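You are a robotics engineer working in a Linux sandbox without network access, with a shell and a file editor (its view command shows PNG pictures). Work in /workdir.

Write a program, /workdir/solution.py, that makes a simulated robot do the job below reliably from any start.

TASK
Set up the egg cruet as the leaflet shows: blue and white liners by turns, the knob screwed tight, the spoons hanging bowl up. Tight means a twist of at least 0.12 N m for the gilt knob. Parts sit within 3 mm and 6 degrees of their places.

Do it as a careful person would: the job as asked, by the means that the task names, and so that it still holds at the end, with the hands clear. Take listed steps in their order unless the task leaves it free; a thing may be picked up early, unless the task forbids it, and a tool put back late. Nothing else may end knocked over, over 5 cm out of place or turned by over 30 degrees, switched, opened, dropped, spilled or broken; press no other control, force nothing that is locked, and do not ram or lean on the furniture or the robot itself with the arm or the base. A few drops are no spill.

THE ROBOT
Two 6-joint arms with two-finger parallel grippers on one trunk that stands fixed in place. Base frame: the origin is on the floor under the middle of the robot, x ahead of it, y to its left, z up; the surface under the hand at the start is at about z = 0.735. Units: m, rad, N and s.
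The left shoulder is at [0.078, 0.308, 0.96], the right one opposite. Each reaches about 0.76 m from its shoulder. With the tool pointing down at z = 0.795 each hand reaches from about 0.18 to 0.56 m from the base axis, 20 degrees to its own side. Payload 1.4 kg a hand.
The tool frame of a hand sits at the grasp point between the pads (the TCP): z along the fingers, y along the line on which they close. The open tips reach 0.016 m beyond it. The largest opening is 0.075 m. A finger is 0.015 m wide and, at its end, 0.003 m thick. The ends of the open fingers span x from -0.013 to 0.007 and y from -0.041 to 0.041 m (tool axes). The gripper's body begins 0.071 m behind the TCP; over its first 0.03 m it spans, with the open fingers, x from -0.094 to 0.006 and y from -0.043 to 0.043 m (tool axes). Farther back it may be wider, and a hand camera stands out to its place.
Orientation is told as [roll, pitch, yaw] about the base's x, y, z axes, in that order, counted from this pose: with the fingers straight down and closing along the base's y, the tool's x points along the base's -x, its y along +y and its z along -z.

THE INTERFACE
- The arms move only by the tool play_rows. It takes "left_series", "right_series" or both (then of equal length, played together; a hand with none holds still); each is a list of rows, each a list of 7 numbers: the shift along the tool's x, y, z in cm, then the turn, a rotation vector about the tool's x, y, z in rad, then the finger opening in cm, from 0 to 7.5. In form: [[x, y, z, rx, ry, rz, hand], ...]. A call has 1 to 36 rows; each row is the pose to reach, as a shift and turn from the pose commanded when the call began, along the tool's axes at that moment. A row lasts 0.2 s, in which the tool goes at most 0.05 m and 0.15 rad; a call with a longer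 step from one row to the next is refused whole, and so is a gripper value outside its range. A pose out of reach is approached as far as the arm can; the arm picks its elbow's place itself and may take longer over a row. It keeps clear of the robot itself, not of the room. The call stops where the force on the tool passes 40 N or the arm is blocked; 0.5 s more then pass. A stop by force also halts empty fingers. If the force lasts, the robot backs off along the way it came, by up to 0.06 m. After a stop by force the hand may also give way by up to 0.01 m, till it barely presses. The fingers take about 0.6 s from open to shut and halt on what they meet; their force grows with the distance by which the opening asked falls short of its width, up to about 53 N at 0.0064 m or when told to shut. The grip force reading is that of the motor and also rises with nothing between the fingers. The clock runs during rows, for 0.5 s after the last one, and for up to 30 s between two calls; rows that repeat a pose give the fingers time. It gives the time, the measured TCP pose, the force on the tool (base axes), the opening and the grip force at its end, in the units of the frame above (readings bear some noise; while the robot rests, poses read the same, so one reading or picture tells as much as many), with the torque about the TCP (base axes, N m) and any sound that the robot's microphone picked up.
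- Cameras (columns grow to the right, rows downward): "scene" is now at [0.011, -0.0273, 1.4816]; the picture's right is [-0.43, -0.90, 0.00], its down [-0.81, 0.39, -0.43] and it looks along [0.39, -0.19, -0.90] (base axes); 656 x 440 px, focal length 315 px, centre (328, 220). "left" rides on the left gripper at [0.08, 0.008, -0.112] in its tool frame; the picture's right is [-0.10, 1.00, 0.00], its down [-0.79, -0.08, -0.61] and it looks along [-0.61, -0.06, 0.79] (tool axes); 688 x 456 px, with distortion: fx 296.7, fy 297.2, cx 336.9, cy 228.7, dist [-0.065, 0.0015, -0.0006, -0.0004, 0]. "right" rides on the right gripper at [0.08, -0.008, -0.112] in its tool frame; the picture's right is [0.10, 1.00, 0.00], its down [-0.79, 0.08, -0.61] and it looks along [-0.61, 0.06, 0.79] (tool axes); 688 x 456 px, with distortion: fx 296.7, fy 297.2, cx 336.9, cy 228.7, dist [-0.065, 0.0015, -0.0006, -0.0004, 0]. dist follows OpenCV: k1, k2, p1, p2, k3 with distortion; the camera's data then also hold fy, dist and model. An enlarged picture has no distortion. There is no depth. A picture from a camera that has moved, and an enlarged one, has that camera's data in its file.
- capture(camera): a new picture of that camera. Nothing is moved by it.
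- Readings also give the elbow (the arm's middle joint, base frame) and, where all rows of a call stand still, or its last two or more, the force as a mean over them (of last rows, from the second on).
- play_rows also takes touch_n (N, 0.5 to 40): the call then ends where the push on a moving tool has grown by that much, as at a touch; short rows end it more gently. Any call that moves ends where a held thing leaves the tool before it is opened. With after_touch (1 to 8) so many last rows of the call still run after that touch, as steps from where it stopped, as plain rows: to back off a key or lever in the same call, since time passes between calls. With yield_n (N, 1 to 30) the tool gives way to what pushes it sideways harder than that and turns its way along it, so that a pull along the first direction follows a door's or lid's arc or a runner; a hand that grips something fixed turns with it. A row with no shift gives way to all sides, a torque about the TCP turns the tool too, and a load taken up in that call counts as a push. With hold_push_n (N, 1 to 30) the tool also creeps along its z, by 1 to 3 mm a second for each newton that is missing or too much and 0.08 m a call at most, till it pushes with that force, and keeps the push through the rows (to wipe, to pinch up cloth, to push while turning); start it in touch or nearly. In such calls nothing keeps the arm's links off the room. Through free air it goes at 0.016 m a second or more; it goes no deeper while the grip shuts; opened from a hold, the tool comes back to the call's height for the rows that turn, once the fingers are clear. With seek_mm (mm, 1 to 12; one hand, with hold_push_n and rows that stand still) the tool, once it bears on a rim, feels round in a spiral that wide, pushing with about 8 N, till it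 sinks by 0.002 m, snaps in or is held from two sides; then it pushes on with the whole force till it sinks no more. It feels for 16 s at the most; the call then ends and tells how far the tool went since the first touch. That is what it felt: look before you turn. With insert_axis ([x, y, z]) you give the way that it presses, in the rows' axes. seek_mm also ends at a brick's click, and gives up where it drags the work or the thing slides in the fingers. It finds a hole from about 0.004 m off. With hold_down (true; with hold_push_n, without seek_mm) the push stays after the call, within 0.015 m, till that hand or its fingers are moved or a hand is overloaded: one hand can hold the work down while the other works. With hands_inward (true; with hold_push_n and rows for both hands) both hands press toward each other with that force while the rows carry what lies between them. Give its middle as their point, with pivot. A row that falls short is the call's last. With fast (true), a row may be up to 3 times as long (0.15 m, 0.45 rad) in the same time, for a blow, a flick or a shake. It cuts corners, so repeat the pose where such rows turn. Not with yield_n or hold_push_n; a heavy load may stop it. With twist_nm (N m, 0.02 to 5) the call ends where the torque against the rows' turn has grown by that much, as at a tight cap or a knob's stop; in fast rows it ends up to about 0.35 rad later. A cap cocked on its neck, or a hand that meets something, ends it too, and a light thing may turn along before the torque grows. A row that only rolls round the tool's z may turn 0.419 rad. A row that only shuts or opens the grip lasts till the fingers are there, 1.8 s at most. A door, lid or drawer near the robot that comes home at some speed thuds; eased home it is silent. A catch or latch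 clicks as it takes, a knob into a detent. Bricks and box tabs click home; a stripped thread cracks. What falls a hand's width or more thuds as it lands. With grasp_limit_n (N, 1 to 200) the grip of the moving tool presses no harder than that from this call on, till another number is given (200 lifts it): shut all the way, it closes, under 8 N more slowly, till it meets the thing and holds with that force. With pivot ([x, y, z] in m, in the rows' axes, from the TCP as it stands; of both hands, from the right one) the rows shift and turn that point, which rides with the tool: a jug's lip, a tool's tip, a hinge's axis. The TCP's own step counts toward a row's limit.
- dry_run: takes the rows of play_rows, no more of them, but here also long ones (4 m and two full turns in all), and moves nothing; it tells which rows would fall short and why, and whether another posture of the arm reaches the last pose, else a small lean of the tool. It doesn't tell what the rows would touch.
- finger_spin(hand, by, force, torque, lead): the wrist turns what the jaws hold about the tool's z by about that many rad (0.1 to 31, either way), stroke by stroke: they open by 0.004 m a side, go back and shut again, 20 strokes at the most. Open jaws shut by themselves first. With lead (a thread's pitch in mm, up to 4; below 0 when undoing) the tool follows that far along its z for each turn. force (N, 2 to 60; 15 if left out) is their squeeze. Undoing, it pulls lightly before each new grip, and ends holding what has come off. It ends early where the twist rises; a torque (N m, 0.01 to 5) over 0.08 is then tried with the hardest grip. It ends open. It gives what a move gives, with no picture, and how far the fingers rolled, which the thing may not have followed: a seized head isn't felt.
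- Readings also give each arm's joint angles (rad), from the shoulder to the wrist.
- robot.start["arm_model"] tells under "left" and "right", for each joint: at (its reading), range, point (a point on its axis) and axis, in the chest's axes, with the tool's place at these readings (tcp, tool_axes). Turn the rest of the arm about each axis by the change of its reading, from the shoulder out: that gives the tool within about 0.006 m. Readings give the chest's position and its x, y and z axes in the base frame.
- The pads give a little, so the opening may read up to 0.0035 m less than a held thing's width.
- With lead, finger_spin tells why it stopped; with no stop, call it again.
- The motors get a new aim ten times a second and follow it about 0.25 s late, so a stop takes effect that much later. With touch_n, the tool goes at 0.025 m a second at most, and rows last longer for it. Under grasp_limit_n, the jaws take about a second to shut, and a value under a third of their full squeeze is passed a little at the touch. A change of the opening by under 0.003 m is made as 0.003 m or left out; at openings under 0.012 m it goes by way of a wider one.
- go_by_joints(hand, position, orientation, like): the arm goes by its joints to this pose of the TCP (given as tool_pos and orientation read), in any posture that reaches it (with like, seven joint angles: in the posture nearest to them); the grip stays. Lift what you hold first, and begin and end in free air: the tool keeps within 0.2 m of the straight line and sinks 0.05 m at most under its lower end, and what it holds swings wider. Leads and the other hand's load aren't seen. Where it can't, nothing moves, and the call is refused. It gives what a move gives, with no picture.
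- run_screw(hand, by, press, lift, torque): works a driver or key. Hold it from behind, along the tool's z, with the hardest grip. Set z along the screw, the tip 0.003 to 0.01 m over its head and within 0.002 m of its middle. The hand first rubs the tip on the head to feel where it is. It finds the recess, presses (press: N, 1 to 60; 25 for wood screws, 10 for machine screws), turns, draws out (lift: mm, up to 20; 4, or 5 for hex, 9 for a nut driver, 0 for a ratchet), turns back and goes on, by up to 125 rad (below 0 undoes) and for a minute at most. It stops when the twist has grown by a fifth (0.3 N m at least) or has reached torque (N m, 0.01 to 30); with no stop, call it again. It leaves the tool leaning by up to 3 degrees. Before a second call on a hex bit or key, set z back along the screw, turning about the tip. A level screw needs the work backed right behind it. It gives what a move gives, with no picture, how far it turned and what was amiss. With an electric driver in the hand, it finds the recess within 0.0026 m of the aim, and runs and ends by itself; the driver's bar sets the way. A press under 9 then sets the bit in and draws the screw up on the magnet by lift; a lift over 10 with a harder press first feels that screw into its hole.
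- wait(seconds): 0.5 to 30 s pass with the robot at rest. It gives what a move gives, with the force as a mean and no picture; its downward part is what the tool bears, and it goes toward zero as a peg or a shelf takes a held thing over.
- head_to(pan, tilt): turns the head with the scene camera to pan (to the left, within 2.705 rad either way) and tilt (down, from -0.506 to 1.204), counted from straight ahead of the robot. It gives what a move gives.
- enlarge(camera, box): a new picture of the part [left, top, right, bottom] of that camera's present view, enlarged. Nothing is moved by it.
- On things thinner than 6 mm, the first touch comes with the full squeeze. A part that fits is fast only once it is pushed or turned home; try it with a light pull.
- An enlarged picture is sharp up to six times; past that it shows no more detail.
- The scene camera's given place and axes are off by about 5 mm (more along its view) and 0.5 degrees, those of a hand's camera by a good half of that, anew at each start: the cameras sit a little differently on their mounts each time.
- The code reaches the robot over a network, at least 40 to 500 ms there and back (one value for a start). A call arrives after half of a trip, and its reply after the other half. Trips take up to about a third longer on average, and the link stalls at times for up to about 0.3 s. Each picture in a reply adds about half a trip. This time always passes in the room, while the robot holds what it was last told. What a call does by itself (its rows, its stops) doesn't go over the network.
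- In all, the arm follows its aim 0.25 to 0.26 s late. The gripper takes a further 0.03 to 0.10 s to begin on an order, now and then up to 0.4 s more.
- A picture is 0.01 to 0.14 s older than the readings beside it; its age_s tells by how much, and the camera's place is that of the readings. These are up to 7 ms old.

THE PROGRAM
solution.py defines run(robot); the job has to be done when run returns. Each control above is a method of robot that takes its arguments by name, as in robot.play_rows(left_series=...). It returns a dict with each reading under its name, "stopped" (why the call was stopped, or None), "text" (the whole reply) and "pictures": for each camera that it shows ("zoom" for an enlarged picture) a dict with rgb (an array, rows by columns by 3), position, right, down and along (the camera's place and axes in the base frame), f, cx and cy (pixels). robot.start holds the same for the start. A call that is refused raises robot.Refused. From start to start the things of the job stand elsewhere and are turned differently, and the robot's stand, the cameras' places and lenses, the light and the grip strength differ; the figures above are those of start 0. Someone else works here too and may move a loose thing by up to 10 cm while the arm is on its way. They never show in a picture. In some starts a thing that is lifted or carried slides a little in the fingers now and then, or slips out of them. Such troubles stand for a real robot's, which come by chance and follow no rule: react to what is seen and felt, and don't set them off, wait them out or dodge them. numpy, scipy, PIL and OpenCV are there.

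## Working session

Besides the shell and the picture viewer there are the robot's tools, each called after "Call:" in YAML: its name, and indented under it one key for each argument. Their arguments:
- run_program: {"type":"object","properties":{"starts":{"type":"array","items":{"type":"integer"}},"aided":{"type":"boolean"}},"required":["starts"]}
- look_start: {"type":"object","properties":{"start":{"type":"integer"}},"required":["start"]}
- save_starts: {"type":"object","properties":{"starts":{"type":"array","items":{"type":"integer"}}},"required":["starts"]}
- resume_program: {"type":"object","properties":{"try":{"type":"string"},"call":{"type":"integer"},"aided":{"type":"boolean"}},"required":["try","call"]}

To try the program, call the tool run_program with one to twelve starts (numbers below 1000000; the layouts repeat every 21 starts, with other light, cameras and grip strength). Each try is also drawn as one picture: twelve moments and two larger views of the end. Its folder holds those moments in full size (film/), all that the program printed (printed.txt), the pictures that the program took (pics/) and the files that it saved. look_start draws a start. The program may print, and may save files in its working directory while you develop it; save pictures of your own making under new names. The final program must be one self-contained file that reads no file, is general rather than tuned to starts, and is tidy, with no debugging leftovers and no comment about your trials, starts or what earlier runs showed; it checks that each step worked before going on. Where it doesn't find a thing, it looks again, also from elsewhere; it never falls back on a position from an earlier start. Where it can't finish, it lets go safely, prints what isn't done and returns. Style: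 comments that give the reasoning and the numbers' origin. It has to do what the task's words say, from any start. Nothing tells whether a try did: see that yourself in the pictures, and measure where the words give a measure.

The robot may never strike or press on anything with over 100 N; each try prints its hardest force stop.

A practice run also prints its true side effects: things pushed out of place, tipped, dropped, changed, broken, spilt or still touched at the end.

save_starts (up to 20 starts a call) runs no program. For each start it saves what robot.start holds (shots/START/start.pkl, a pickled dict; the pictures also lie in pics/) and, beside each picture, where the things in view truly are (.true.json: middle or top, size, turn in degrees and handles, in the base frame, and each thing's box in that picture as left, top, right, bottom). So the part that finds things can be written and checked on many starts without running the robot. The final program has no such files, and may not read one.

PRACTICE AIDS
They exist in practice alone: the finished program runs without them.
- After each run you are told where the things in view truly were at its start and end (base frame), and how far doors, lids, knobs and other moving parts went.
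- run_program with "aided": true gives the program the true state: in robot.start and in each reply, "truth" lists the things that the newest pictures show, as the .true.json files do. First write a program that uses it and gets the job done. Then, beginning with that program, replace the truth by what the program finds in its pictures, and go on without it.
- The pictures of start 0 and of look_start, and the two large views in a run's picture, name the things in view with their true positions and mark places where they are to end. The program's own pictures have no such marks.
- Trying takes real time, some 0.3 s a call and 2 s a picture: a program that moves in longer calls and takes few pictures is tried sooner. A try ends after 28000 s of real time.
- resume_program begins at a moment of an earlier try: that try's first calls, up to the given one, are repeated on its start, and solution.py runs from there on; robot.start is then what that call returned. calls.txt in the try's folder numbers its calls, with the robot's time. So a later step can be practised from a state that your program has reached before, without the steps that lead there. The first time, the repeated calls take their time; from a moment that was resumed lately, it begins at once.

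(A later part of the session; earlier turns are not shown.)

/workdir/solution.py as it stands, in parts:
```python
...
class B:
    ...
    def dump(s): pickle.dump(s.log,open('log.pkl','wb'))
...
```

View /workdir/pics/a.png

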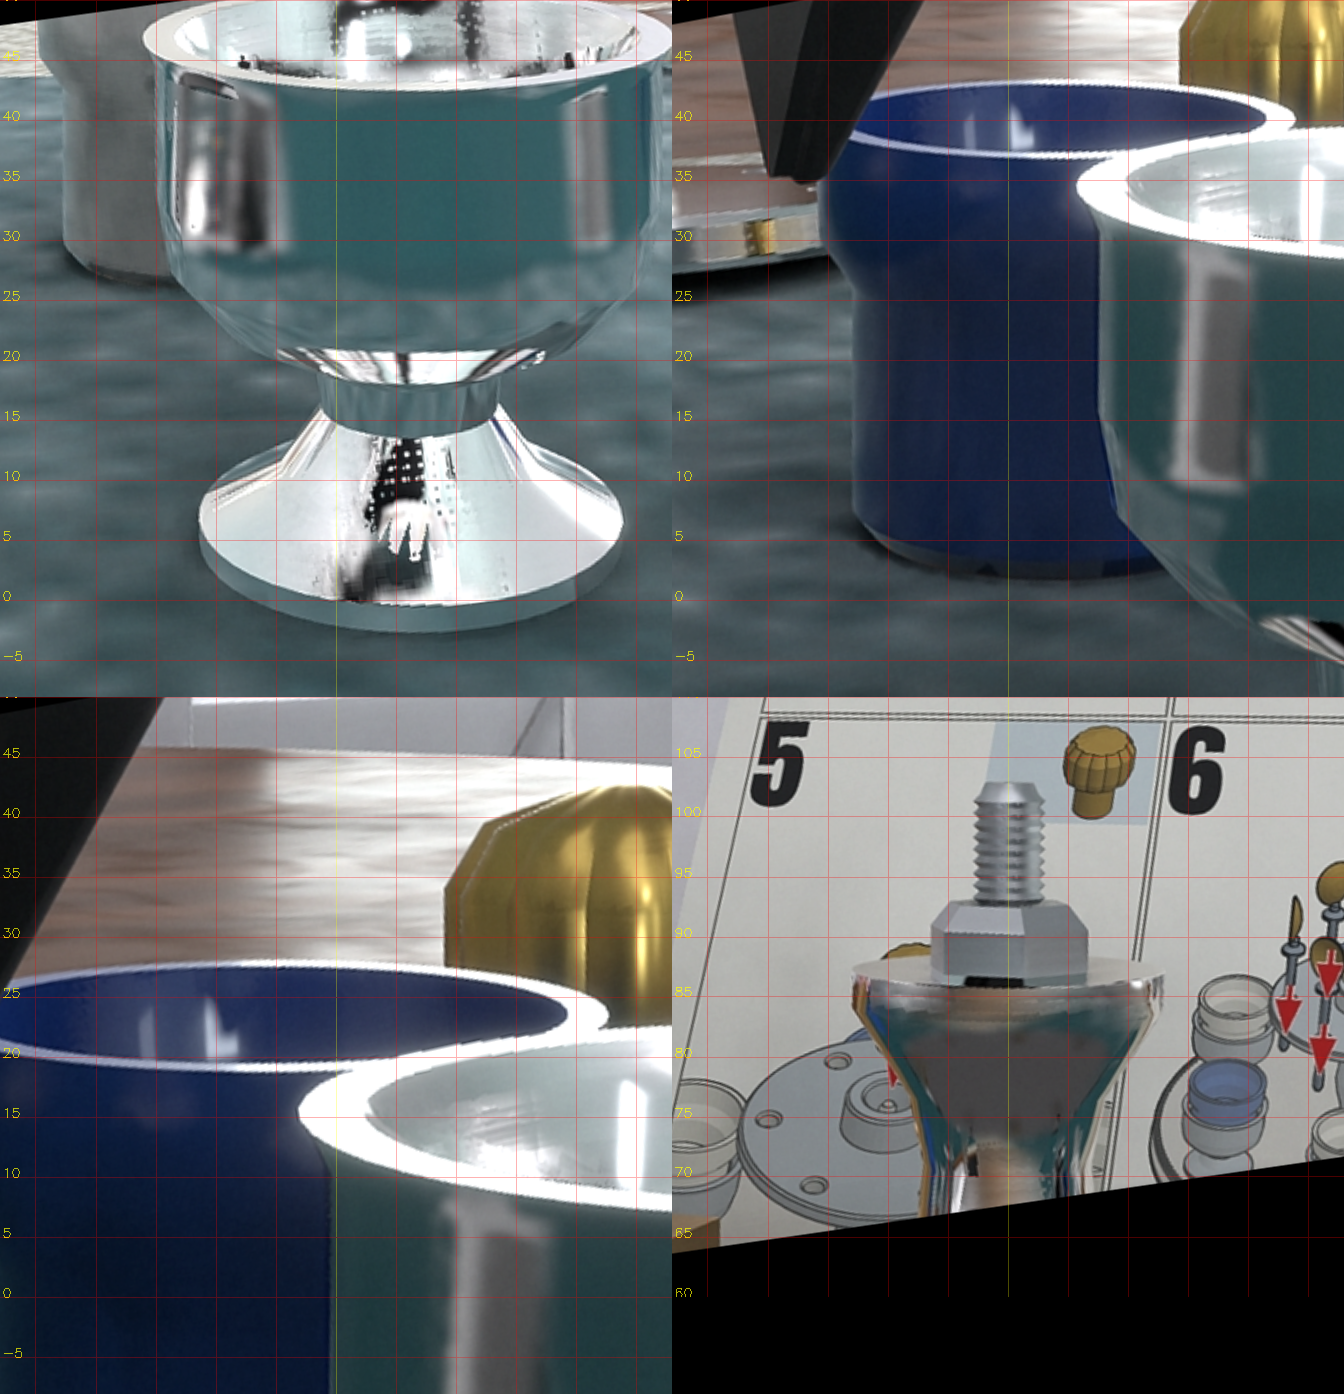

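View /workdir/pics/b.png

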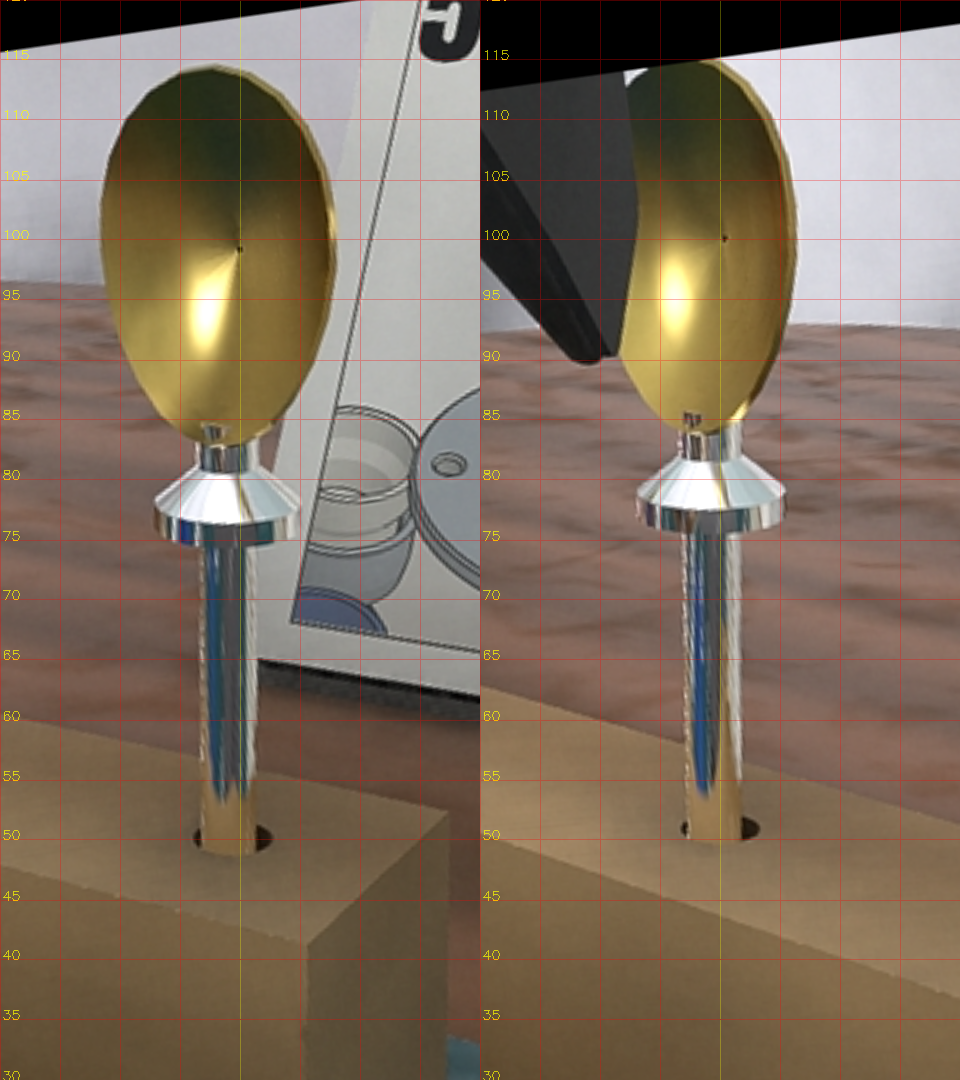

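```bash
mkdir -p /workdir/src; cd /workdir; cat > src/a_core.py <<'E'
import cv2
import numpy as np
from scipy.ndimage import map_coordinates, maximum_filter
from scipy.optimize import least_squares
from scipy.spatial.transform import Rotation

MM = 1e-3
DEG = np.pi / 180
UP = np.array([0.0, 0.0, 1.0])
FINGERS_DOWN = np.diag([-1.0, 1.0, -1.0])  # the tool's axes at orientation [0, 0, 0]


class Trouble(Exception):
    """A step did not work out; the text says what was seen or felt."""


# ---------------------------------------------------------------- poses (4 x 4 matrices)

def pose(position=(0, 0, 0), rotation=np.eye(3)):
    T = np.eye(4)
    T[:3, :3], T[:3, 3] = rotation, position
    return T


def turn(rotvec):
    return Rotation.from_rotvec(np.array(rotvec, float)).as_matrix()


def rotvec(R):
    return Rotation.from_matrix(np.array(R)).as_rotvec()


def inv(T):
    return np.linalg.inv(T)


def carry(T, points):
    """The points of a frame, told in the frame that T is told in."""
    return np.asarray(points) @ T[:3, :3].T + T[:3, 3]


def shifted(T, shift):
    return pose(T[:3, 3] + shift, T[:3, :3])


def nudged(T, change):
    """T after a shift change[:3] and a turn change[3:] about its own origin, in outer axes."""
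    return pose(T[:3, 3] + change[:3], turn(change[3:]) @ T[:3, :3])


def difference(A, B):
    """The change by which nudged(B, change) is A."""
    return np.r_[A[:3, 3] - B[:3, 3], rotvec(A[:3, :3] @ B[:3, :3].T)]


def tilt_of(T):
    return float(np.arccos(np.clip(T[2, 2], -1, 1)))


def yaw_of(T):
    return float(np.arctan2(T[1, 0], T[0, 0]))


def wrap(angle, period=2 * np.pi):
    return (angle + period / 2) % period - period / 2


def leaning(yaw, pitch):
    """Tool axes that close level, face along yaw and point that way by pitch."""
    return turn(yaw * UP) @ turn([0, -pitch, 0]) @ FINGERS_DOWN


def polar(radius, angle, z=0.0):
    return np.stack(np.broadcast_arrays(radius * np.cos(angle), radius * np.sin(angle), z), -1)


def flat(vector):
    return np.linalg.norm(np.asarray(vector)[..., :2], axis=-1)


# ---------------------------------------------------------------- the arm's kinematics

class Chain:
    """One arm as robot.start["arm_model"] gives it. Works on many postures at once."""

    JOINTS = [0, 1, 3, 4, 5, 6]  # the third of the seven listed joints does not move

    def __init__(self, start, side):
        model = start["arm_model"][side]
        chest = pose(start["chest position"], np.array(start["chest axes"]).T)
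        self.zero = np.array(model["at"])[self.JOINTS]
        self.low, self.high = np.array(model["range"])[self.JOINTS].T
        self.points = carry(chest, np.array(model["point"])[self.JOINTS])
        axes = np.array(model["axis"])[self.JOINTS] @ chest[:3, :3].T
        self.axes = axes / np.linalg.norm(axes, axis=1, keepdims=True)
        self.tool = chest @ pose(model["tcp"], turn(rotvec(np.array(model["tool_axes"]).T)))

    def forward(self, q):
        """Tool poses, and each joint's axis and a point on it."""
        q = np.atleast_2d(q)
        T = np.tile(np.eye(4), (len(q), 1, 1))
        axes, points = [], []
        for axis, point, angle in zip(self.axes, self.points, (q - self.zero).T):
            axes.append(T[:, :3, :3] @ axis)
            points.append(T[:, :3, :3] @ point + T[:, :3, 3])
            joint = np.tile(np.eye(4), (len(q), 1, 1))
            joint[:, :3, :3] = turn(angle[:, None] * axis)
            joint[:, :3, 3] = point - joint[:, :3, :3] @ point
            T = T @ joint
        return T @ self.tool, np.stack(axes, 1), np.stack(points, 1)

    def inverse(self, goals, seed, spare=0.0, lever=0.2, rounds=40):
        """Damped least squares within the joints' ranges less `spare`. `lever` (m) weighs turns
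        against shifts. Gives the angles and how far each goal is still missed (m)."""
        goals = np.reshape(goals, (-1, 4, 4))
        low, high = self.low + spare, self.high - spare
        q = np.clip(np.broadcast_to(seed, (len(goals), 6)), low, high)
        for _ in range(rounds):
            T, axes, points = self.forward(q)
            twist = rotvec(goals[:, :3, :3] @ T[:, :3, :3].transpose(0, 2, 1))
            miss = np.c_[goals[:, :3, 3] - T[:, :3, 3], lever * twist]
            if np.abs(miss).max() < 1e-5:
                break
            J = np.concatenate([np.cross(axes, T[:, None, :3, 3] - points), lever * axes], 2)
            free = np.ones_like(q)
            for _ in range(2):  # the second pass leaves out the joints that lie at a stop
                K = J * free[..., None]
                step = np.linalg.solve(K @ K.transpose(0, 2, 1) + 2e-3 * lever ** 2 * np.eye(6),
                                       K @ miss[..., None])[..., 0]
                free = free * ~(((q <= low) & (step < 0)) | ((q >= high) & (step > 0)))
            step *= np.minimum(1, 0.4 / (np.abs(step).max(1, keepdims=True) + 1e-12))
            q = np.clip(q + step, low, high)
        return q, np.linalg.norm(miss, axis=1)

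    def seed(self, goals):
        """Elbow-up postures to start the search from: the arm faces the goal, the wrist rolls."""
        goals = np.reshape(goals, (-1, 4, 4))
        offset = goals[:, :3, 3] - self.points[0]
        bearing = np.arctan2(offset[:, 1], offset[:, 0])
        facing = np.arctan2(-goals[:, 0, 1], goals[:, 1, 1])
        q = np.tile([0, 0.6, 1.5, 0.7, np.pi / 2, 0], (len(goals), 1))
        q[:, 0] = bearing * np.sign(self.axes[0, 2])
        q[:, 5] = wrap(facing - bearing) * np.sign(self.axes[5] @ self.tool[:3, 2]) * -1
        return q
E
cat > src/z_collect.py <<'E'
import pickle
def run(robot):
    st=robot.start; series={}
    for side,s in (('left',1),('right',-1)):
        ch=Chain(st,side); q0=np.array(st[side+'_joint angles'])[ch.JOINTS]
        G=pose([0.12,s*0.53,0.97],leaning(s*1.3,0.1)); q1,e=ch.inverse(G,ch.seed(G)); print(q0,q1,e)
        T=ch.forward(q0+np.linspace(0,1,25)[:,None]*(q1[0]-q0))[0]; print('minz',T[:,2,3].min())
        series[side+'_series']=[[*(inv(T[0])@t)[:3,3]*100,*rotvec((inv(T[0])@t)[:3,:3]),7.5] for t in T[1:]]
    r=robot.play_rows(**{k:[[float(x) for x in row] for row in v] for k,v in series.items()})
    r=robot.head_to(pan=0.0,tilt=1.05)
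    r=robot.capture(camera='scene'); c=r['pictures']['scene']; log=[dict(pic=c,truth=r.get('truth'))]
    def box(P):
        d=np.array(P)-c['position']; z=d@c['along']; u=c['cx']+c['f']*(d@c['right'])/z; v=c['cy']+c['f']*(d@c['down'])/z
        return [int(max(0,u.min())),int(max(0,v.min())),int(min(656,u.max())),int(min(440,v.max()))]
    for y0,y1 in ((-0.62,0.48),(-0.62,-0.05),(-0.35,0.2),(-0.08,0.48)):
        r=robot.enlarge(camera='scene',box=box([[x,y,0.76] for x in(0.19,0.76) for y in(y0,y1)])); log.append(dict(pic=r['pictures']['zoom'],truth=r.get('truth')))
    pickle.dump(log,open('log.pkl','wb'))
E
cat src/a_core.py src/z_collect.py > solution.py; python3 - <<'E'
import sys,pickle,time; sys.path.insert(0,'/workdir')
from solution import *
st=pickle.load(open('/workdir/shots/0/start.pkl','rb'))
for side,s in (('left',1),('right',-1)):
    ch=Chain(st,side)
    G=np.array([pose([0.42,s*0.1,0.8],leaning(y*DEG,p*DEG)) for y in range(-180,180,10) for p in (0,10,20,30,40,50)])
    t=time.time(); q,e=ch.inverse(G,ch.seed(G),0.05); print(time.time()-t,(e<1e-4).reshape(36,6).sum(0), np.round(ch.seed(G)[108+36],2),np.round(q[108+36],2))
E
```

```text
0.045737266540527344 [24 23 23 21 20 19] [0.51 0.6  1.5  0.7  1.57 1.55] [0.4  0.71 1.59 0.84 1.57 1.45]
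0.0459141731262207 [24 23 23 21 20 19] [ 0.51  0.6   1.5   0.7   1.57 -0.54] [ 0.56  0.84  1.36  0.94  1.57 -0.49]
```

Call:
run_program:
  starts: [0,1,2,3,5,7,11,12,14,16,17,19]
  aided: true

```text
start 0: the program ran to its end; ended at 8 s after 7 calls; force stops 0; side effects: none; picture: runs/008_start0/film.png
truly, at the start (base frame, m): silver egg cup middle [0.579, 0.005, 0.756], turned 98.0 degrees; blue china liner middle [0.391, -0.053, 0.76], turned -50.0 degrees; silver egg cup middle [0.221, -0.368, 0.76], turned 91.0 degrees; white china liner middle [0.439, 0.046, 0.76], turned 31.0 degrees; silver egg cup middle [0.292, 0.008, 0.764], turned 151.0 degrees; blue china liner middle [0.413, 0.122, 0.76], turned -49.0 degrees; silver egg cup middle [0.316, -0.451, 0.764], turned 89.0 degrees; white china liner middle [0.31, -0.351, 0.76], turned -82.0 degrees; silver egg cup middle [0.277, 0.1, 0.764], turned -38.0 degrees; blue china liner middle [0.38, -0.465, 0.76], turned -89.0 degrees; silver egg cup middle [0.25, -0.496, 0.764], turned -165.0 degrees; white china liner middle [0.375, -0.537, 0.76], turned -90.0 degrees; spoon ring middle [0.516, -0.397, 0.752], turned -136.0 degrees; egg spoon middle [0.499, -0.093, 0.798], turned -90.0 degrees; egg spoon middle [0.499, -0.043, 0.798], turned -90.0 degrees; egg spoon middle [0.499, 0.007, 0.798], turned -90.0 degrees
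truly, at the end (base frame, m): silver egg cup middle [0.579, 0.005, 0.756], turned 98.0 degrees; blue china liner middle [0.391, -0.053, 0.76], turned -50.0 degrees; silver egg cup middle [0.221, -0.368, 0.76], turned 91.0 degrees; white china liner middle [0.439, 0.046, 0.76], turned 31.0 degrees; silver egg cup middle [0.292, 0.008, 0.764], turned 151.0 degrees; blue china liner middle [0.413, 0.122, 0.76], turned -49.0 degrees; silver egg cup middle [0.316, -0.451, 0.764], turned 89.0 degrees; white china liner middle [0.31, -0.351, 0.76], turned -82.0 degrees; silver egg cup middle [0.277, 0.1, 0.764], turned -38.0 degrees; blue china liner middle [0.38, -0.465, 0.76], turned -89.0 degrees; silver egg cup middle [0.25, -0.496, 0.764], turned -165.0 degrees; white china liner middle [0.375, -0.537, 0.76], turned -90.0 degrees; spoon ring middle [0.516, -0.397, 0.752], turned -136.0 degrees; egg spoon middle [0.499, -0.093, 0.798], turned -90.0 degrees; egg spoon middle [0.499, -0.043, 0.798], turned -90.0 degrees; egg spoon middle [0.499, 0.007, 0.798], turned -90.0 degrees
[-0.433  0.094  1.799  1.243  1.581 -0.431] [[-1.31379561 -0.05538399  1.90596349  1.19101049  1.56941736 -0.01390002]] [8.67126002e-07]
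minz 0.9617261963279061
[0.316 0.286 1.562 1.297 1.566 0.316] [[-1.31393296 -0.05513571  1.90565847  1.1910952   1.56943502 -0.01400896]] [8.66949515e-07]
minz 0.9636972927440591

start 1: the program ran to its end; ended at 9 s after 7 calls; force stops 0; side effects: none; picture: runs/008_start1/film.png
truly, at the start (base frame, m): silver egg cup middle [0.499, 0.264, 0.764], turned 17.0 degrees; blue china liner middle [0.455, 0.177, 0.76], turned 12.0 degrees; silver egg cup middle [0.316, -0.187, 0.764], turned 43.0 degrees; white china liner middle [0.425, 0.249, 0.76], turned -90.0 degrees; silver egg cup middle [0.603, 0.118, 0.764], turned -69.0 degrees; blue china liner middle [0.357, 0.391, 0.76], turned 97.0 degrees; silver egg cup middle [0.641, -0.045, 0.756], turned 52.0 degrees; white china liner middle [0.425, -0.173, 0.76], turned -90.0 degrees; silver egg cup middle [0.349, 0.267, 0.764], turned -25.0 degrees; blue china liner middle [0.379, -0.266, 0.76], turned 120.0 degrees; silver egg cup middle [0.269, -0.264, 0.76], turned 1.0 degrees; white china liner middle [0.463, -0.311, 0.76], turned -6.0 degrees; spoon ring middle [0.535, -0.213, 0.752], turned -90.0 degrees; egg spoon middle [0.549, 0.107, 0.798], turned -90.0 degrees; egg spoon middle [0.549, 0.157, 0.798], turned -90.0 degrees; egg spoon middle [0.549, 0.207, 0.798], turned -90.0 degrees
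truly, at the end (base frame, m): silver egg cup middle [0.499, 0.264, 0.764], turned 17.0 degrees; blue china liner middle [0.455, 0.177, 0.76], turned 12.0 degrees; silver egg cup middle [0.316, -0.187, 0.764], turned 43.0 degrees; white china liner middle [0.425, 0.249, 0.76], turned -90.0 degrees; silver egg cup middle [0.603, 0.118, 0.764], turned -69.0 degrees; blue china liner middle [0.357, 0.391, 0.76], turned 97.0 degrees; silver egg cup middle [0.641, -0.045, 0.756], turned 52.0 degrees; white china liner middle [0.425, -0.173, 0.76], turned -90.0 degrees; silver egg cup middle [0.349, 0.267, 0.764], turned -25.0 degrees; blue china liner middle [0.379, -0.266, 0.76], turned 120.0 degrees; silver egg cup middle [0.269, -0.264, 0.76], turned 1.0 degrees; white china liner middle [0.463, -0.311, 0.76], turned -6.0 degrees; spoon ring middle [0.535, -0.213, 0.752], turned -90.0 degrees; egg spoon middle [0.549, 0.107, 0.798], turned -90.0 degrees; egg spoon middle [0.549, 0.157, 0.798], turned -90.0 degrees; egg spoon middle [0.549, 0.207, 0.798], turned -90.0 degrees
[0.131 0.164 1.71  1.269 1.573 0.134] [[-1.31325666 -0.05490668  1.90567805  1.1907413   1.56940966 -0.01322244]] [8.6431864e-07]
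minz 0.964241785625569
[0.745 0.26  1.377 1.504 1.566 0.745] [[-1.31337623 -0.05472159  1.90536635  1.19103843  1.56949958 -0.01331048]] [8.6200609e-07]
minz 0.969999580959737

start 2: the program ran to its end; ended at 9 s after 7 calls; force stops 0; side effects: none; picture: runs/008_start2/film.png
truly, at the start (base frame, m): silver egg cup middle [0.335, 0.017, 0.764], turned -90.0 degrees; blue china liner middle [0.491, 0.006, 0.76], turned 106.0 degrees; silver egg cup middle [0.644, -0.242, 0.756], turned -23.0 degrees; white china liner middle [0.498, 0.109, 0.76], turned 8.0 degrees; silver egg cup middle [0.356, 0.134, 0.764], turned 100.0 degrees; blue china liner middle [0.384, 0.23, 0.76], turned 19.0 degrees; silver egg cup middle [0.333, -0.325, 0.764], turned 83.0 degrees; white china liner middle [0.396, -0.323, 0.76], turned -91.0 degrees; silver egg cup middle [0.408, -0.003, 0.764], turned -58.0 degrees; blue china liner middle [0.404, -0.387, 0.76], turned 21.0 degrees; silver egg cup middle [0.335, -0.487, 0.764], turned -90.0 degrees; white china liner middle [0.425, -0.487, 0.76], turned -90.0 degrees; spoon ring middle [0.535, -0.363, 0.752], turned -90.0 degrees; egg spoon middle [0.549, -0.043, 0.798], turned -90.0 degrees; egg spoon middle [0.549, 0.007, 0.798], turned -90.0 degrees; egg spoon middle [0.549, 0.057, 0.798], turned -90.0 degrees
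truly, at the end (base frame, m): silver egg cup middle [0.335, 0.017, 0.764], turned -90.0 degrees; blue china liner middle [0.491, 0.006, 0.76], turned 106.0 degrees; silver egg cup middle [0.644, -0.242, 0.756], turned -23.0 degrees; white china liner middle [0.498, 0.109, 0.76], turned 8.0 degrees; silver egg cup middle [0.356, 0.134, 0.764], turned 100.0 degrees; blue china liner middle [0.384, 0.23, 0.76], turned 19.0 degrees; silver egg cup middle [0.333, -0.325, 0.764], turned 83.0 degrees; white china liner middle [0.396, -0.323, 0.76], turned -91.0 degrees; silver egg cup middle [0.408, -0.003, 0.764], turned -58.0 degrees; blue china liner middle [0.404, -0.387, 0.76], turned 21.0 degrees; silver egg cup middle [0.335, -0.487, 0.764], turned -90.0 degrees; white china liner middle [0.425, -0.487, 0.76], turned -90.0 degrees; spoon ring middle [0.535, -0.363, 0.752], turned -90.0 degrees; egg spoon middle [0.549, -0.043, 0.798], turned -90.0 degrees; egg spoon middle [0.549, 0.007, 0.798], turned -90.0 degrees; egg spoon middle [0.549, 0.057, 0.798], turned -90.0 degrees
[-0.492  0.084  1.712  1.339  1.581 -0.489] [[-1.31376471 -0.05467137  1.90607357  1.1901641   1.56949444 -0.01382885]] [8.59201692e-07]
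minz 0.9699995830776488
[0.452 0.127 1.55  1.461 1.564 0.454] [[-1.31342124 -0.05542206  1.90690312  1.19006597  1.56953571 -0.01324771]] [8.62974598e-07]
minz 0.9699995813082647

start 3: the program ran to its end; ended at 7 s after 7 calls; force stops 0; side effects: none; picture: runs/008_start3/film.png
truly, at the start (base frame, m): silver egg cup middle [0.444, 0.102, 0.764], turned 15.0 degrees; blue china liner middle [0.324, 0.109, 0.76], turned 127.0 degrees; silver egg cup middle [0.548, -0.102, 0.764], turned 166.0 degrees; white china liner middle [0.284, 0.229, 0.76], turned 112.0 degrees; silver egg cup middle [0.577, 0.302, 0.76], turned -148.0 degrees; blue china liner middle [0.426, 0.264, 0.76], turned -15.0 degrees; silver egg cup middle [0.262, -0.201, 0.764], turned -27.0 degrees; white china liner middle [0.369, -0.242, 0.76], turned 139.0 degrees; silver egg cup middle [0.35, 0.337, 0.764], turned 80.0 degrees; blue china liner middle [0.375, -0.305, 0.76], turned -90.0 degrees; silver egg cup middle [0.285, -0.311, 0.764], turned 125.0 degrees; white china liner middle [0.375, -0.387, 0.76], turned -90.0 degrees; spoon ring middle [0.545, -0.219, 0.752], turned -5.0 degrees; egg spoon middle [0.499, 0.057, 0.798], turned -90.0 degrees; egg spoon middle [0.499, 0.107, 0.798], turned -90.0 degrees; egg spoon middle [0.499, 0.157, 0.798], turned -90.0 degrees
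truly, at the end (base frame, m): silver egg cup middle [0.444, 0.102, 0.764], turned 15.0 degrees; blue china liner middle [0.324, 0.109, 0.76], turned 127.0 degrees; silver egg cup middle [0.548, -0.102, 0.764], turned 166.0 degrees; white china liner middle [0.284, 0.229, 0.76], turned 112.0 degrees; silver egg cup middle [0.577, 0.302, 0.76], turned -148.0 degrees; blue china liner middle [0.426, 0.264, 0.76], turned -15.0 degrees; silver egg cup middle [0.262, -0.201, 0.764], turned -27.0 degrees; white china liner middle [0.369, -0.242, 0.76], turned 139.0 degrees; silver egg cup middle [0.35, 0.337, 0.764], turned 80.0 degrees; blue china liner middle [0.375, -0.305, 0.76], turned -90.0 degrees; silver egg cup middle [0.285, -0.311, 0.764], turned 125.0 degrees; white china liner middle [0.375, -0.387, 0.76], turned -90.0 degrees; spoon ring middle [0.545, -0.219, 0.752], turned -5.0 degrees; egg spoon middle [0.499, 0.057, 0.798], turned -90.0 degrees; egg spoon middle [0.499, 0.107, 0.798], turned -90.0 degrees; egg spoon middle [0.499, 0.157, 0.798], turned -90.0 degrees
[0.024 0.188 1.681 1.274 1.574 0.019] [[-1.31432678 -0.05578338  1.90687688  1.19047746  1.56942685 -0.01439643]] [8.67271855e-07]
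minz 0.9645100860439417
[0.75  0.269 1.398 1.466 1.573 0.749] [[-1.31449362 -0.05507305  1.90592104  1.19071172  1.56931232 -0.0143343 ]] [8.63344628e-07]
minz 0.9699995806917965

start 5: the program ran to its end; ended at 8 s after 7 calls; force stops 0; side effects: none; picture: runs/008_start5/film.png
truly, at the start (base frame, m): silver egg cup middle [0.306, 0.206, 0.764], turned 75.0 degrees; blue china liner middle [0.495, -0.007, 0.76], turned 41.0 degrees; silver egg cup middle [0.511, -0.388, 0.764], turned 160.0 degrees; white china liner middle [0.414, 0.088, 0.76], turned -72.0 degrees; silver egg cup middle [0.399, 0.156, 0.764], turned 173.0 degrees; blue china liner middle [0.477, 0.17, 0.76], turned 34.0 degrees; silver egg cup middle [0.363, -0.453, 0.764], turned 160.0 degrees; white china liner middle [0.415, -0.297, 0.76], turned 96.0 degrees; silver egg cup middle [0.492, 0.082, 0.764], turned -26.0 degrees; blue china liner middle [0.434, -0.374, 0.76], turned -122.0 degrees; silver egg cup middle [0.64, -0.419, 0.756], turned 10.0 degrees; white china liner middle [0.479, -0.48, 0.76], turned 19.0 degrees; spoon ring middle [0.608, -0.259, 0.752], turned -68.0 degrees; egg spoon middle [0.549, -0.043, 0.798], turned -90.0 degrees; egg spoon middle [0.549, 0.007, 0.798], turned -90.0 degrees; egg spoon middle [0.549, 0.057, 0.798], turned -90.0 degrees
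truly, at the end (base frame, m): silver egg cup middle [0.306, 0.206, 0.764], turned 75.0 degrees; blue china liner middle [0.495, -0.007, 0.76], turned 41.0 degrees; silver egg cup middle [0.511, -0.388, 0.764], turned 160.0 degrees; white china liner middle [0.414, 0.088, 0.76], turned -72.0 degrees; silver egg cup middle [0.399, 0.156, 0.764], turned 173.0 degrees; blue china liner middle [0.477, 0.17, 0.76], turned 34.0 degrees; silver egg cup middle [0.363, -0.453, 0.764], turned 160.0 degrees; white china liner middle [0.415, -0.297, 0.76], turned 96.0 degrees; silver egg cup middle [0.492, 0.082, 0.764], turned -26.0 degrees; blue china liner middle [0.434, -0.374, 0.76], turned -122.0 degrees; silver egg cup middle [0.64, -0.419, 0.756], turned 10.0 degrees; white china liner middle [0.479, -0.48, 0.76], turned 19.0 degrees; spoon ring middle [0.608, -0.259, 0.752], turned -68.0 degrees; egg spoon middle [0.549, -0.043, 0.798], turned -90.0 degrees; egg spoon middle [0.549, 0.007, 0.798], turned -90.0 degrees; egg spoon middle [0.549, 0.057, 0.798], turned -90.0 degrees
[0.346 0.333 1.501 1.323 1.578 0.347] [[-1.31420009 -0.05537679  1.90638981  1.19063601  1.56942316 -0.01423178]] [8.64791821e-07]
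minz 0.963952893607913
[-0.538  0.091  1.803  1.248  1.581 -0.536] [[-1.31441359 -0.05544577  1.90670518  1.19038725  1.56933141 -0.01437093]] [8.65543844e-07]
minz 0.9619895249036778

start 7: the program ran to its end; ended at 10 s after 7 calls; force stops 0; side effects: none; picture: runs/008_start7/film.png
truly, at the start (base frame, m): silver egg cup middle [0.491, -0.003, 0.764], turned -82.0 degrees; blue china liner middle [0.386, 0.038, 0.76], turned -178.0 degrees; silver egg cup middle [0.498, -0.376, 0.764], turned 56.0 degrees; white china liner middle [0.425, 0.099, 0.76], turned -90.0 degrees; silver egg cup middle [0.297, 0.029, 0.764], turned 116.0 degrees; blue china liner middle [0.479, 0.161, 0.76], turned 92.0 degrees; silver egg cup middle [0.329, -0.304, 0.764], turned 134.0 degrees; white china liner middle [0.434, -0.301, 0.76], turned 56.0 degrees; silver egg cup middle [0.487, 0.236, 0.764], turned 85.0 degrees; blue china liner middle [0.4, -0.385, 0.76], turned 5.0 degrees; silver egg cup middle [0.311, -0.47, 0.764], turned 151.0 degrees; white china liner middle [0.484, -0.48, 0.76], turned 94.0 degrees; spoon ring middle [0.632, -0.318, 0.75], turned 169.0 degrees; egg spoon middle [0.549, -0.043, 0.798], turned -90.0 degrees; egg spoon middle [0.549, 0.007, 0.798], turned -90.0 degrees; egg spoon middle [0.549, 0.057, 0.798], turned -90.0 degrees
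truly, at the end (base frame, m): silver egg cup middle [0.491, -0.003, 0.764], turned -82.0 degrees; blue china liner middle [0.386, 0.038, 0.76], turned -178.0 degrees; silver egg cup middle [0.498, -0.376, 0.764], turned 56.0 degrees; white china liner middle [0.425, 0.099, 0.76], turned -90.0 degrees; silver egg cup middle [0.297, 0.029, 0.764], turned 116.0 degrees; blue china liner middle [0.479, 0.161, 0.76], turned 92.0 degrees; silver egg cup middle [0.329, -0.304, 0.764], turned 134.0 degrees; white china liner middle [0.434, -0.301, 0.76], turned 56.0 degrees; silver egg cup middle [0.487, 0.236, 0.764], turned 85.0 degrees; blue china liner middle [0.4, -0.385, 0.76], turned 5.0 degrees; silver egg cup middle [0.311, -0.47, 0.764], turned 151.0 degrees; white china liner middle [0.484, -0.48, 0.76], turned 94.0 degrees; spoon ring middle [0.632, -0.318, 0.75], turned 169.0 degrees; egg spoon middle [0.549, -0.043, 0.798], turned -90.0 degrees; egg spoon middle [0.549, 0.007, 0.798], turned -90.0 degrees; egg spoon middle [0.549, 0.057, 0.798], turned -90.0 degrees
[0.543 0.281 1.567 1.297 1.574 0.545] [[-1.31408869 -0.05508267  1.90635624  1.19036549  1.5694561  -0.01408327]] [8.62482968e-07]
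minz 0.9641235931837274
[0.475 0.164 1.529 1.445 1.566 0.475] [[-1.313702   -0.05514085  1.90640722  1.19050299  1.56933645 -0.01377032]] [8.63651993e-07]
minz 0.9699995805505448

start 11: the program ran to its end; ended at 8 s after 7 calls; force stops 0; side effects: none; picture: runs/008_start11/film.png
truly, at the start (base frame, m): silver egg cup middle [0.335, 0.067, 0.764], turned -90.0 degrees; blue china liner middle [0.409, 0.048, 0.76], turned 11.0 degrees; silver egg cup middle [0.579, -0.206, 0.764], turned 35.0 degrees; white china liner middle [0.47, 0.159, 0.76], turned 157.0 degrees; silver egg cup middle [0.386, 0.156, 0.764], turned 175.0 degrees; blue china liner middle [0.386, 0.257, 0.76], turned 51.0 degrees; silver egg cup middle [0.291, -0.334, 0.764], turned -142.0 degrees; white china liner middle [0.37, -0.283, 0.76], turned -33.0 degrees; silver egg cup middle [0.297, 0.249, 0.764], turned 7.0 degrees; blue china liner middle [0.425, -0.355, 0.76], turned -90.0 degrees; silver egg cup middle [0.321, -0.433, 0.764], turned 153.0 degrees; white china liner middle [0.425, -0.437, 0.76], turned -90.0 degrees; spoon ring middle [0.613, -0.349, 0.752], turned -42.0 degrees; egg spoon middle [0.549, 0.007, 0.798], turned -90.0 degrees; egg spoon middle [0.549, 0.057, 0.798], turned -90.0 degrees; egg spoon middle [0.549, 0.107, 0.798], turned -90.0 degrees
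truly, at the end (base frame, m): silver egg cup middle [0.335, 0.067, 0.764], turned -90.0 degrees; blue china liner middle [0.409, 0.048, 0.76], turned 11.0 degrees; silver egg cup middle [0.579, -0.206, 0.764], turned 35.0 degrees; white china liner middle [0.47, 0.159, 0.76], turned 157.0 degrees; silver egg cup middle [0.386, 0.156, 0.764], turned 175.0 degrees; blue china liner middle [0.386, 0.257, 0.76], turned 51.0 degrees; silver egg cup middle [0.291, -0.334, 0.764], turned -142.0 degrees; white china liner middle [0.37, -0.283, 0.76], turned -33.0 degrees; silver egg cup middle [0.297, 0.249, 0.764], turned 7.0 degrees; blue china liner middle [0.425, -0.355, 0.76], turned -90.0 degrees; silver egg cup middle [0.321, -0.433, 0.764], turned 153.0 degrees; white china liner middle [0.425, -0.437, 0.76], turned -90.0 degrees; spoon ring middle [0.613, -0.349, 0.752], turned -42.0 degrees; egg spoon middle [0.549, 0.007, 0.798], turned -90.0 degrees; egg spoon middle [0.549, 0.057, 0.798], turned -90.0 degrees; egg spoon middle [0.549, 0.107, 0.798], turned -90.0 degrees
[-0.635  0.073  1.571  1.489  1.578 -0.635] [[-1.31401752 -0.05495868  1.90604949  1.19060938  1.56938651 -0.01397708]] [8.62544872e-07]
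minz 0.9699995810750981
[0.545 0.279 1.569 1.293 1.566 0.545] [[-1.31386298 -0.05547813  1.90646762  1.19068003  1.56935866 -0.0136952 ]] [8.65370219e-07]
minz 0.9642544956508812

start 12: the program ran to its end; ended at 8 s after 7 calls; force stops 0; side effects: none; picture: runs/008_start12/film.png
truly, at the start (base frame, m): silver egg cup middle [0.292, 0.002, 0.764], turned -133.0 degrees; blue china liner middle [0.375, 0.07, 0.76], turned -128.0 degrees; silver egg cup middle [0.235, -0.323, 0.764], turned -90.0 degrees; white china liner middle [0.382, 0.141, 0.76], turned -14.0 degrees; silver egg cup middle [0.39, 0.0, 0.764], turned -18.0 degrees; blue china liner middle [0.239, 0.222, 0.76], turned -88.0 degrees; silver egg cup middle [0.495, -0.374, 0.764], turned 139.0 degrees; white china liner middle [0.308, -0.328, 0.76], turned -127.0 degrees; silver egg cup middle [0.205, 0.132, 0.764], turned 176.0 degrees; blue china liner middle [0.325, -0.405, 0.76], turned -90.0 degrees; silver egg cup middle [0.201, -0.418, 0.764], turned -44.0 degrees; white china liner middle [0.325, -0.487, 0.76], turned -90.0 degrees; spoon ring middle [0.536, -0.199, 0.75], turned -111.0 degrees; egg spoon middle [0.449, -0.043, 0.798], turned -90.0 degrees; egg spoon middle [0.449, 0.007, 0.798], turned -90.0 degrees; egg spoon middle [0.449, 0.057, 0.798], turned -90.0 degrees
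truly, at the end (base frame, m): silver egg cup middle [0.292, 0.002, 0.764], turned -133.0 degrees; blue china liner middle [0.375, 0.07, 0.76], turned -128.0 degrees; silver egg cup middle [0.235, -0.323, 0.764], turned -90.0 degrees; white china liner middle [0.382, 0.141, 0.76], turned -14.0 degrees; silver egg cup middle [0.39, 0.0, 0.764], turned -18.0 degrees; blue china liner middle [0.239, 0.222, 0.76], turned -88.0 degrees; silver egg cup middle [0.495, -0.374, 0.764], turned 139.0 degrees; white china liner middle [0.308, -0.328, 0.76], turned -127.0 degrees; silver egg cup middle [0.205, 0.132, 0.764], turned 176.0 degrees; blue china liner middle [0.325, -0.405, 0.76], turned -90.0 degrees; silver egg cup middle [0.201, -0.418, 0.764], turned -44.0 degrees; white china liner middle [0.325, -0.487, 0.76], turned -90.0 degrees; spoon ring middle [0.536, -0.199, 0.75], turned -111.0 degrees; egg spoon middle [0.449, -0.043, 0.798], turned -90.0 degrees; egg spoon middle [0.449, 0.007, 0.798], turned -90.0 degrees; egg spoon middle [0.449, 0.057, 0.798], turned -90.0 degrees
[0.541 0.276 1.573 1.299 1.574 0.543] [[-1.31467616 -0.05507168  1.90600987  1.19064901  1.56940764 -0.01467326]] [8.63542808e-07]
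minz 0.9642523833084317
[0.295 0.255 1.599 1.286 1.566 0.297] [[-1.31490125 -0.05540584  1.90602447  1.19100188  1.56937988 -0.0148574 ]] [8.67152499e-07]
minz 0.9642039912980325

start 14: the program ran to its end; ended at 8 s after 7 calls; force stops 0; side effects: none; picture: runs/008_start14/film.png
truly, at the start (base frame, m): silver egg cup middle [0.385, 0.067, 0.764], turned -90.0 degrees; blue china liner middle [0.519, 0.094, 0.76], turned -52.0 degrees; silver egg cup middle [0.385, -0.273, 0.764], turned -90.0 degrees; white china liner middle [0.438, 0.161, 0.76], turned -131.0 degrees; silver egg cup middle [0.369, 0.128, 0.764], turned -93.0 degrees; blue china liner middle [0.552, 0.202, 0.76], turned -72.0 degrees; silver egg cup middle [0.385, -0.355, 0.764], turned -90.0 degrees; white china liner middle [0.52, -0.268, 0.76], turned 171.0 degrees; silver egg cup middle [0.372, 0.285, 0.764], turned -71.0 degrees; blue china liner middle [0.486, -0.35, 0.76], turned -60.0 degrees; silver egg cup middle [0.322, -0.437, 0.756], turned -107.0 degrees; white china liner middle [0.513, -0.422, 0.76], turned 150.0 degrees; spoon ring middle [0.623, -0.297, 0.752], turned 161.0 degrees; egg spoon middle [0.599, 0.007, 0.798], turned -90.0 degrees; egg spoon middle [0.599, 0.057, 0.798], turned -90.0 degrees; egg spoon middle [0.599, 0.107, 0.798], turned -90.0 degrees
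truly, at the end (base frame, m): silver egg cup middle [0.385, 0.067, 0.764], turned -90.0 degrees; blue china liner middle [0.519, 0.094, 0.76], turned -52.0 degrees; silver egg cup middle [0.385, -0.273, 0.764], turned -90.0 degrees; white china liner middle [0.438, 0.161, 0.76], turned -131.0 degrees; silver egg cup middle [0.369, 0.128, 0.764], turned -93.0 degrees; blue china liner middle [0.552, 0.202, 0.76], turned -72.0 degrees; silver egg cup middle [0.385, -0.355, 0.764], turned -90.0 degrees; white china liner middle [0.52, -0.268, 0.76], turned 171.0 degrees; silver egg cup middle [0.372, 0.285, 0.764], turned -71.0 degrees; blue china liner middle [0.486, -0.35, 0.76], turned -60.0 degrees; silver egg cup middle [0.322, -0.437, 0.756], turned -107.0 degrees; white china liner middle [0.513, -0.422, 0.76], turned 150.0 degrees; spoon ring middle [0.623, -0.297, 0.752], turned 161.0 degrees; egg spoon middle [0.599, 0.007, 0.798], turned -90.0 degrees; egg spoon middle [0.599, 0.057, 0.798], turned -90.0 degrees; egg spoon middle [0.599, 0.107, 0.798], turned -90.0 degrees
[-0.653  0.073  1.817  1.244  1.581 -0.653] [[-1.31478813 -0.05556435  1.90597243  1.19102326  1.5693945  -0.0146423 ]] [8.69615998e-07]
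minz 0.962943454900208
[-0.504  0.084  1.81   1.243  1.58  -0.506] [[-1.31493338 -0.0555203   1.90599773  1.19107262  1.56926255 -0.0147026 ]] [8.69057364e-07]
minz 0.9617307625394843

start 16: the program ran to its end; ended at 10 s after 7 calls; force stops 0; side effects: none; picture: runs/008_start16/film.png
truly, at the start (base frame, m): silver egg cup middle [0.309, 0.005, 0.764], turned -121.0 degrees; blue china liner middle [0.443, -0.004, 0.76], turned 136.0 degrees; silver egg cup middle [0.308, -0.323, 0.764], turned 107.0 degrees; white china liner middle [0.478, 0.12, 0.76], turned -147.0 degrees; silver egg cup middle [0.376, 0.182, 0.764], turned -154.0 degrees; blue china liner middle [0.471, 0.215, 0.76], turned 18.0 degrees; silver egg cup middle [0.271, -0.398, 0.76], turned 114.0 degrees; white china liner middle [0.445, -0.344, 0.76], turned 86.0 degrees; silver egg cup middle [0.63, 0.241, 0.756], turned 29.0 degrees; blue china liner middle [0.425, -0.405, 0.76], turned -90.0 degrees; silver egg cup middle [0.324, -0.466, 0.764], turned -169.0 degrees; white china liner middle [0.425, -0.487, 0.76], turned -90.0 degrees; spoon ring middle [0.563, -0.344, 0.752], turned 104.0 degrees; egg spoon middle [0.549, -0.043, 0.798], turned -90.0 degrees; egg spoon middle [0.549, 0.007, 0.798], turned -90.0 degrees; egg spoon middle [0.549, 0.057, 0.798], turned -90.0 degrees
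truly, at the end (base frame, m): silver egg cup middle [0.309, 0.005, 0.764], turned -121.0 degrees; blue china liner middle [0.443, -0.004, 0.76], turned 136.0 degrees; silver egg cup middle [0.308, -0.323, 0.764], turned 107.0 degrees; white china liner middle [0.478, 0.12, 0.76], turned -147.0 degrees; silver egg cup middle [0.376, 0.182, 0.764], turned -154.0 degrees; blue china liner middle [0.471, 0.215, 0.76], turned 18.0 degrees; silver egg cup middle [0.271, -0.398, 0.76], turned 114.0 degrees; white china liner middle [0.445, -0.344, 0.76], turned 86.0 degrees; silver egg cup middle [0.63, 0.241, 0.756], turned 29.0 degrees; blue china liner middle [0.425, -0.405, 0.76], turned -90.0 degrees; silver egg cup middle [0.324, -0.466, 0.764], turned -169.0 degrees; white china liner middle [0.425, -0.487, 0.76], turned -90.0 degrees; spoon ring middle [0.563, -0.344, 0.752], turned 104.0 degrees; egg spoon middle [0.549, -0.043, 0.798], turned -90.0 degrees; egg spoon middle [0.549, 0.007, 0.798], turned -90.0 degrees; egg spoon middle [0.549, 0.057, 0.798], turned -90.0 degrees
[0.524 0.244 1.611 1.285 1.567 0.524] [[-1.31461395 -0.05471564  1.90631346  1.19011831  1.56935217 -0.01456106]] [8.59443322e-07]
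minz 0.9649218272375322
[0.517 0.236 1.429 1.471 1.566 0.515] [[-1.31417831 -0.05537515  1.90696086  1.19001402  1.56940543 -0.01411924]] [8.62717234e-07]
minz 0.9699995813986442

start 17: the program ran to its end; ended at 10 s after 7 calls; force stops 0; side effects: none; picture: runs/008_start17/film.png
truly, at the start (base frame, m): silver egg cup middle [0.331, 0.166, 0.764], turned 22.0 degrees; blue china liner middle [0.397, 0.179, 0.76], turned 179.0 degrees; silver egg cup middle [0.308, -0.186, 0.764], turned -60.0 degrees; white china liner middle [0.412, 0.267, 0.76], turned 179.0 degrees; silver egg cup middle [0.283, 0.239, 0.764], turned 146.0 degrees; blue china liner middle [0.398, 0.356, 0.76], turned 46.0 degrees; silver egg cup middle [0.221, -0.205, 0.76], turned 95.0 degrees; white china liner middle [0.391, -0.163, 0.76], turned 50.0 degrees; silver egg cup middle [0.259, 0.316, 0.764], turned -145.0 degrees; blue china liner middle [0.375, -0.255, 0.76], turned -90.0 degrees; silver egg cup middle [0.285, -0.337, 0.764], turned -90.0 degrees; white china liner middle [0.375, -0.337, 0.76], turned -90.0 degrees; spoon ring middle [0.553, -0.297, 0.752], turned 83.0 degrees; egg spoon middle [0.499, 0.107, 0.798], turned -90.0 degrees; egg spoon middle [0.499, 0.157, 0.798], turned -90.0 degrees; egg spoon middle [0.499, 0.207, 0.798], turned -90.0 degrees
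truly, at the end (base frame, m): silver egg cup middle [0.331, 0.166, 0.764], turned 22.0 degrees; blue china liner middle [0.397, 0.179, 0.76], turned 179.0 degrees; silver egg cup middle [0.308, -0.186, 0.764], turned -60.0 degrees; white china liner middle [0.412, 0.267, 0.76], turned 179.0 degrees; silver egg cup middle [0.283, 0.239, 0.764], turned 146.0 degrees; blue china liner middle [0.398, 0.356, 0.76], turned 46.0 degrees; silver egg cup middle [0.221, -0.205, 0.76], turned 95.0 degrees; white china liner middle [0.391, -0.163, 0.76], turned 50.0 degrees; silver egg cup middle [0.259, 0.316, 0.764], turned -145.0 degrees; blue china liner middle [0.375, -0.255, 0.76], turned -90.0 degrees; silver egg cup middle [0.285, -0.337, 0.764], turned -90.0 degrees; white china liner middle [0.375, -0.337, 0.76], turned -90.0 degrees; spoon ring middle [0.553, -0.297, 0.752], turned 83.0 degrees; egg spoon middle [0.499, 0.107, 0.798], turned -90.0 degrees; egg spoon middle [0.499, 0.157, 0.798], turned -90.0 degrees; egg spoon middle [0.499, 0.207, 0.798], turned -90.0 degrees
[0.225 0.157 1.717 1.267 1.573 0.227] [[-1.31413311 -0.05520587  1.90622514  1.1905064   1.56942456 -0.01399255]] [8.63580523e-07]
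minz 0.9645176787637545
[0.822 0.403 1.405 1.342 1.576 0.82 ] [[-1.31397818 -0.05524694  1.90586375  1.19090372  1.56941086 -0.01382094]] [8.65117448e-07]
minz 0.9633087252145522

start 19: the program ran to its end; ended at 9 s after 7 calls; force stops 0; side effects: none; picture: runs/008_start19/film.png
truly, at the start (base frame, m): silver egg cup middle [0.3, 0.159, 0.764], turned -115.0 degrees; blue china liner middle [0.464, 0.14, 0.76], turned 73.0 degrees; silver egg cup middle [0.305, -0.193, 0.764], turned 165.0 degrees; white china liner middle [0.363, 0.235, 0.76], turned -17.0 degrees; silver egg cup middle [0.622, 0.372, 0.761], turned 43.0 degrees; blue china liner middle [0.497, 0.282, 0.76], turned 139.0 degrees; silver egg cup middle [0.364, -0.265, 0.764], turned -10.0 degrees; white china liner middle [0.425, -0.173, 0.76], turned -90.0 degrees; silver egg cup middle [0.501, 0.351, 0.764], turned -105.0 degrees; blue china liner middle [0.442, -0.268, 0.76], turned -105.0 degrees; silver egg cup middle [0.335, -0.337, 0.764], turned -90.0 degrees; white china liner middle [0.425, -0.337, 0.76], turned -90.0 degrees; spoon ring middle [0.624, -0.14, 0.751], turned 6.0 degrees; egg spoon middle [0.549, 0.107, 0.798], turned -90.0 degrees; egg spoon middle [0.549, 0.157, 0.798], turned -90.0 degrees; egg spoon middle [0.549, 0.207, 0.798], turned -90.0 degrees
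truly, at the end (base frame, m): silver egg cup middle [0.3, 0.159, 0.764], turned -115.0 degrees; blue china liner middle [0.464, 0.14, 0.76], turned 73.0 degrees; silver egg cup middle [0.305, -0.193, 0.764], turned 165.0 degrees; white china liner middle [0.363, 0.235, 0.76], turned -17.0 degrees; silver egg cup middle [0.622, 0.372, 0.761], turned 43.0 degrees; blue china liner middle [0.497, 0.282, 0.76], turned 139.0 degrees; silver egg cup middle [0.364, -0.265, 0.764], turned -10.0 degrees; white china liner middle [0.425, -0.173, 0.76], turned -90.0 degrees; silver egg cup middle [0.501, 0.351, 0.764], turned -105.0 degrees; blue china liner middle [0.442, -0.268, 0.76], turned -105.0 degrees; silver egg cup middle [0.335, -0.337, 0.764], turned -90.0 degrees; white china liner middle [0.425, -0.337, 0.76], turned -90.0 degrees; spoon ring middle [0.624, -0.14, 0.751], turned 6.0 degrees; egg spoon middle [0.549, 0.107, 0.798], turned -90.0 degrees; egg spoon middle [0.549, 0.157, 0.798], turned -90.0 degrees; egg spoon middle [0.549, 0.207, 0.798], turned -90.0 degrees
[0.157 0.068 1.817 1.257 1.58  0.159] [[-1.31339588 -0.05447765  1.90569744  1.1903884   1.56948384 -0.01328284]] [8.58961352e-07]
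minz 0.9644278619251463
[0.826 0.41  1.393 1.339 1.573 0.824] [[-1.31316324 -0.05519772  1.90624334  1.19064117  1.56960227 -0.01321754]] [8.62946687e-07]
minz 0.9637952289058479
```

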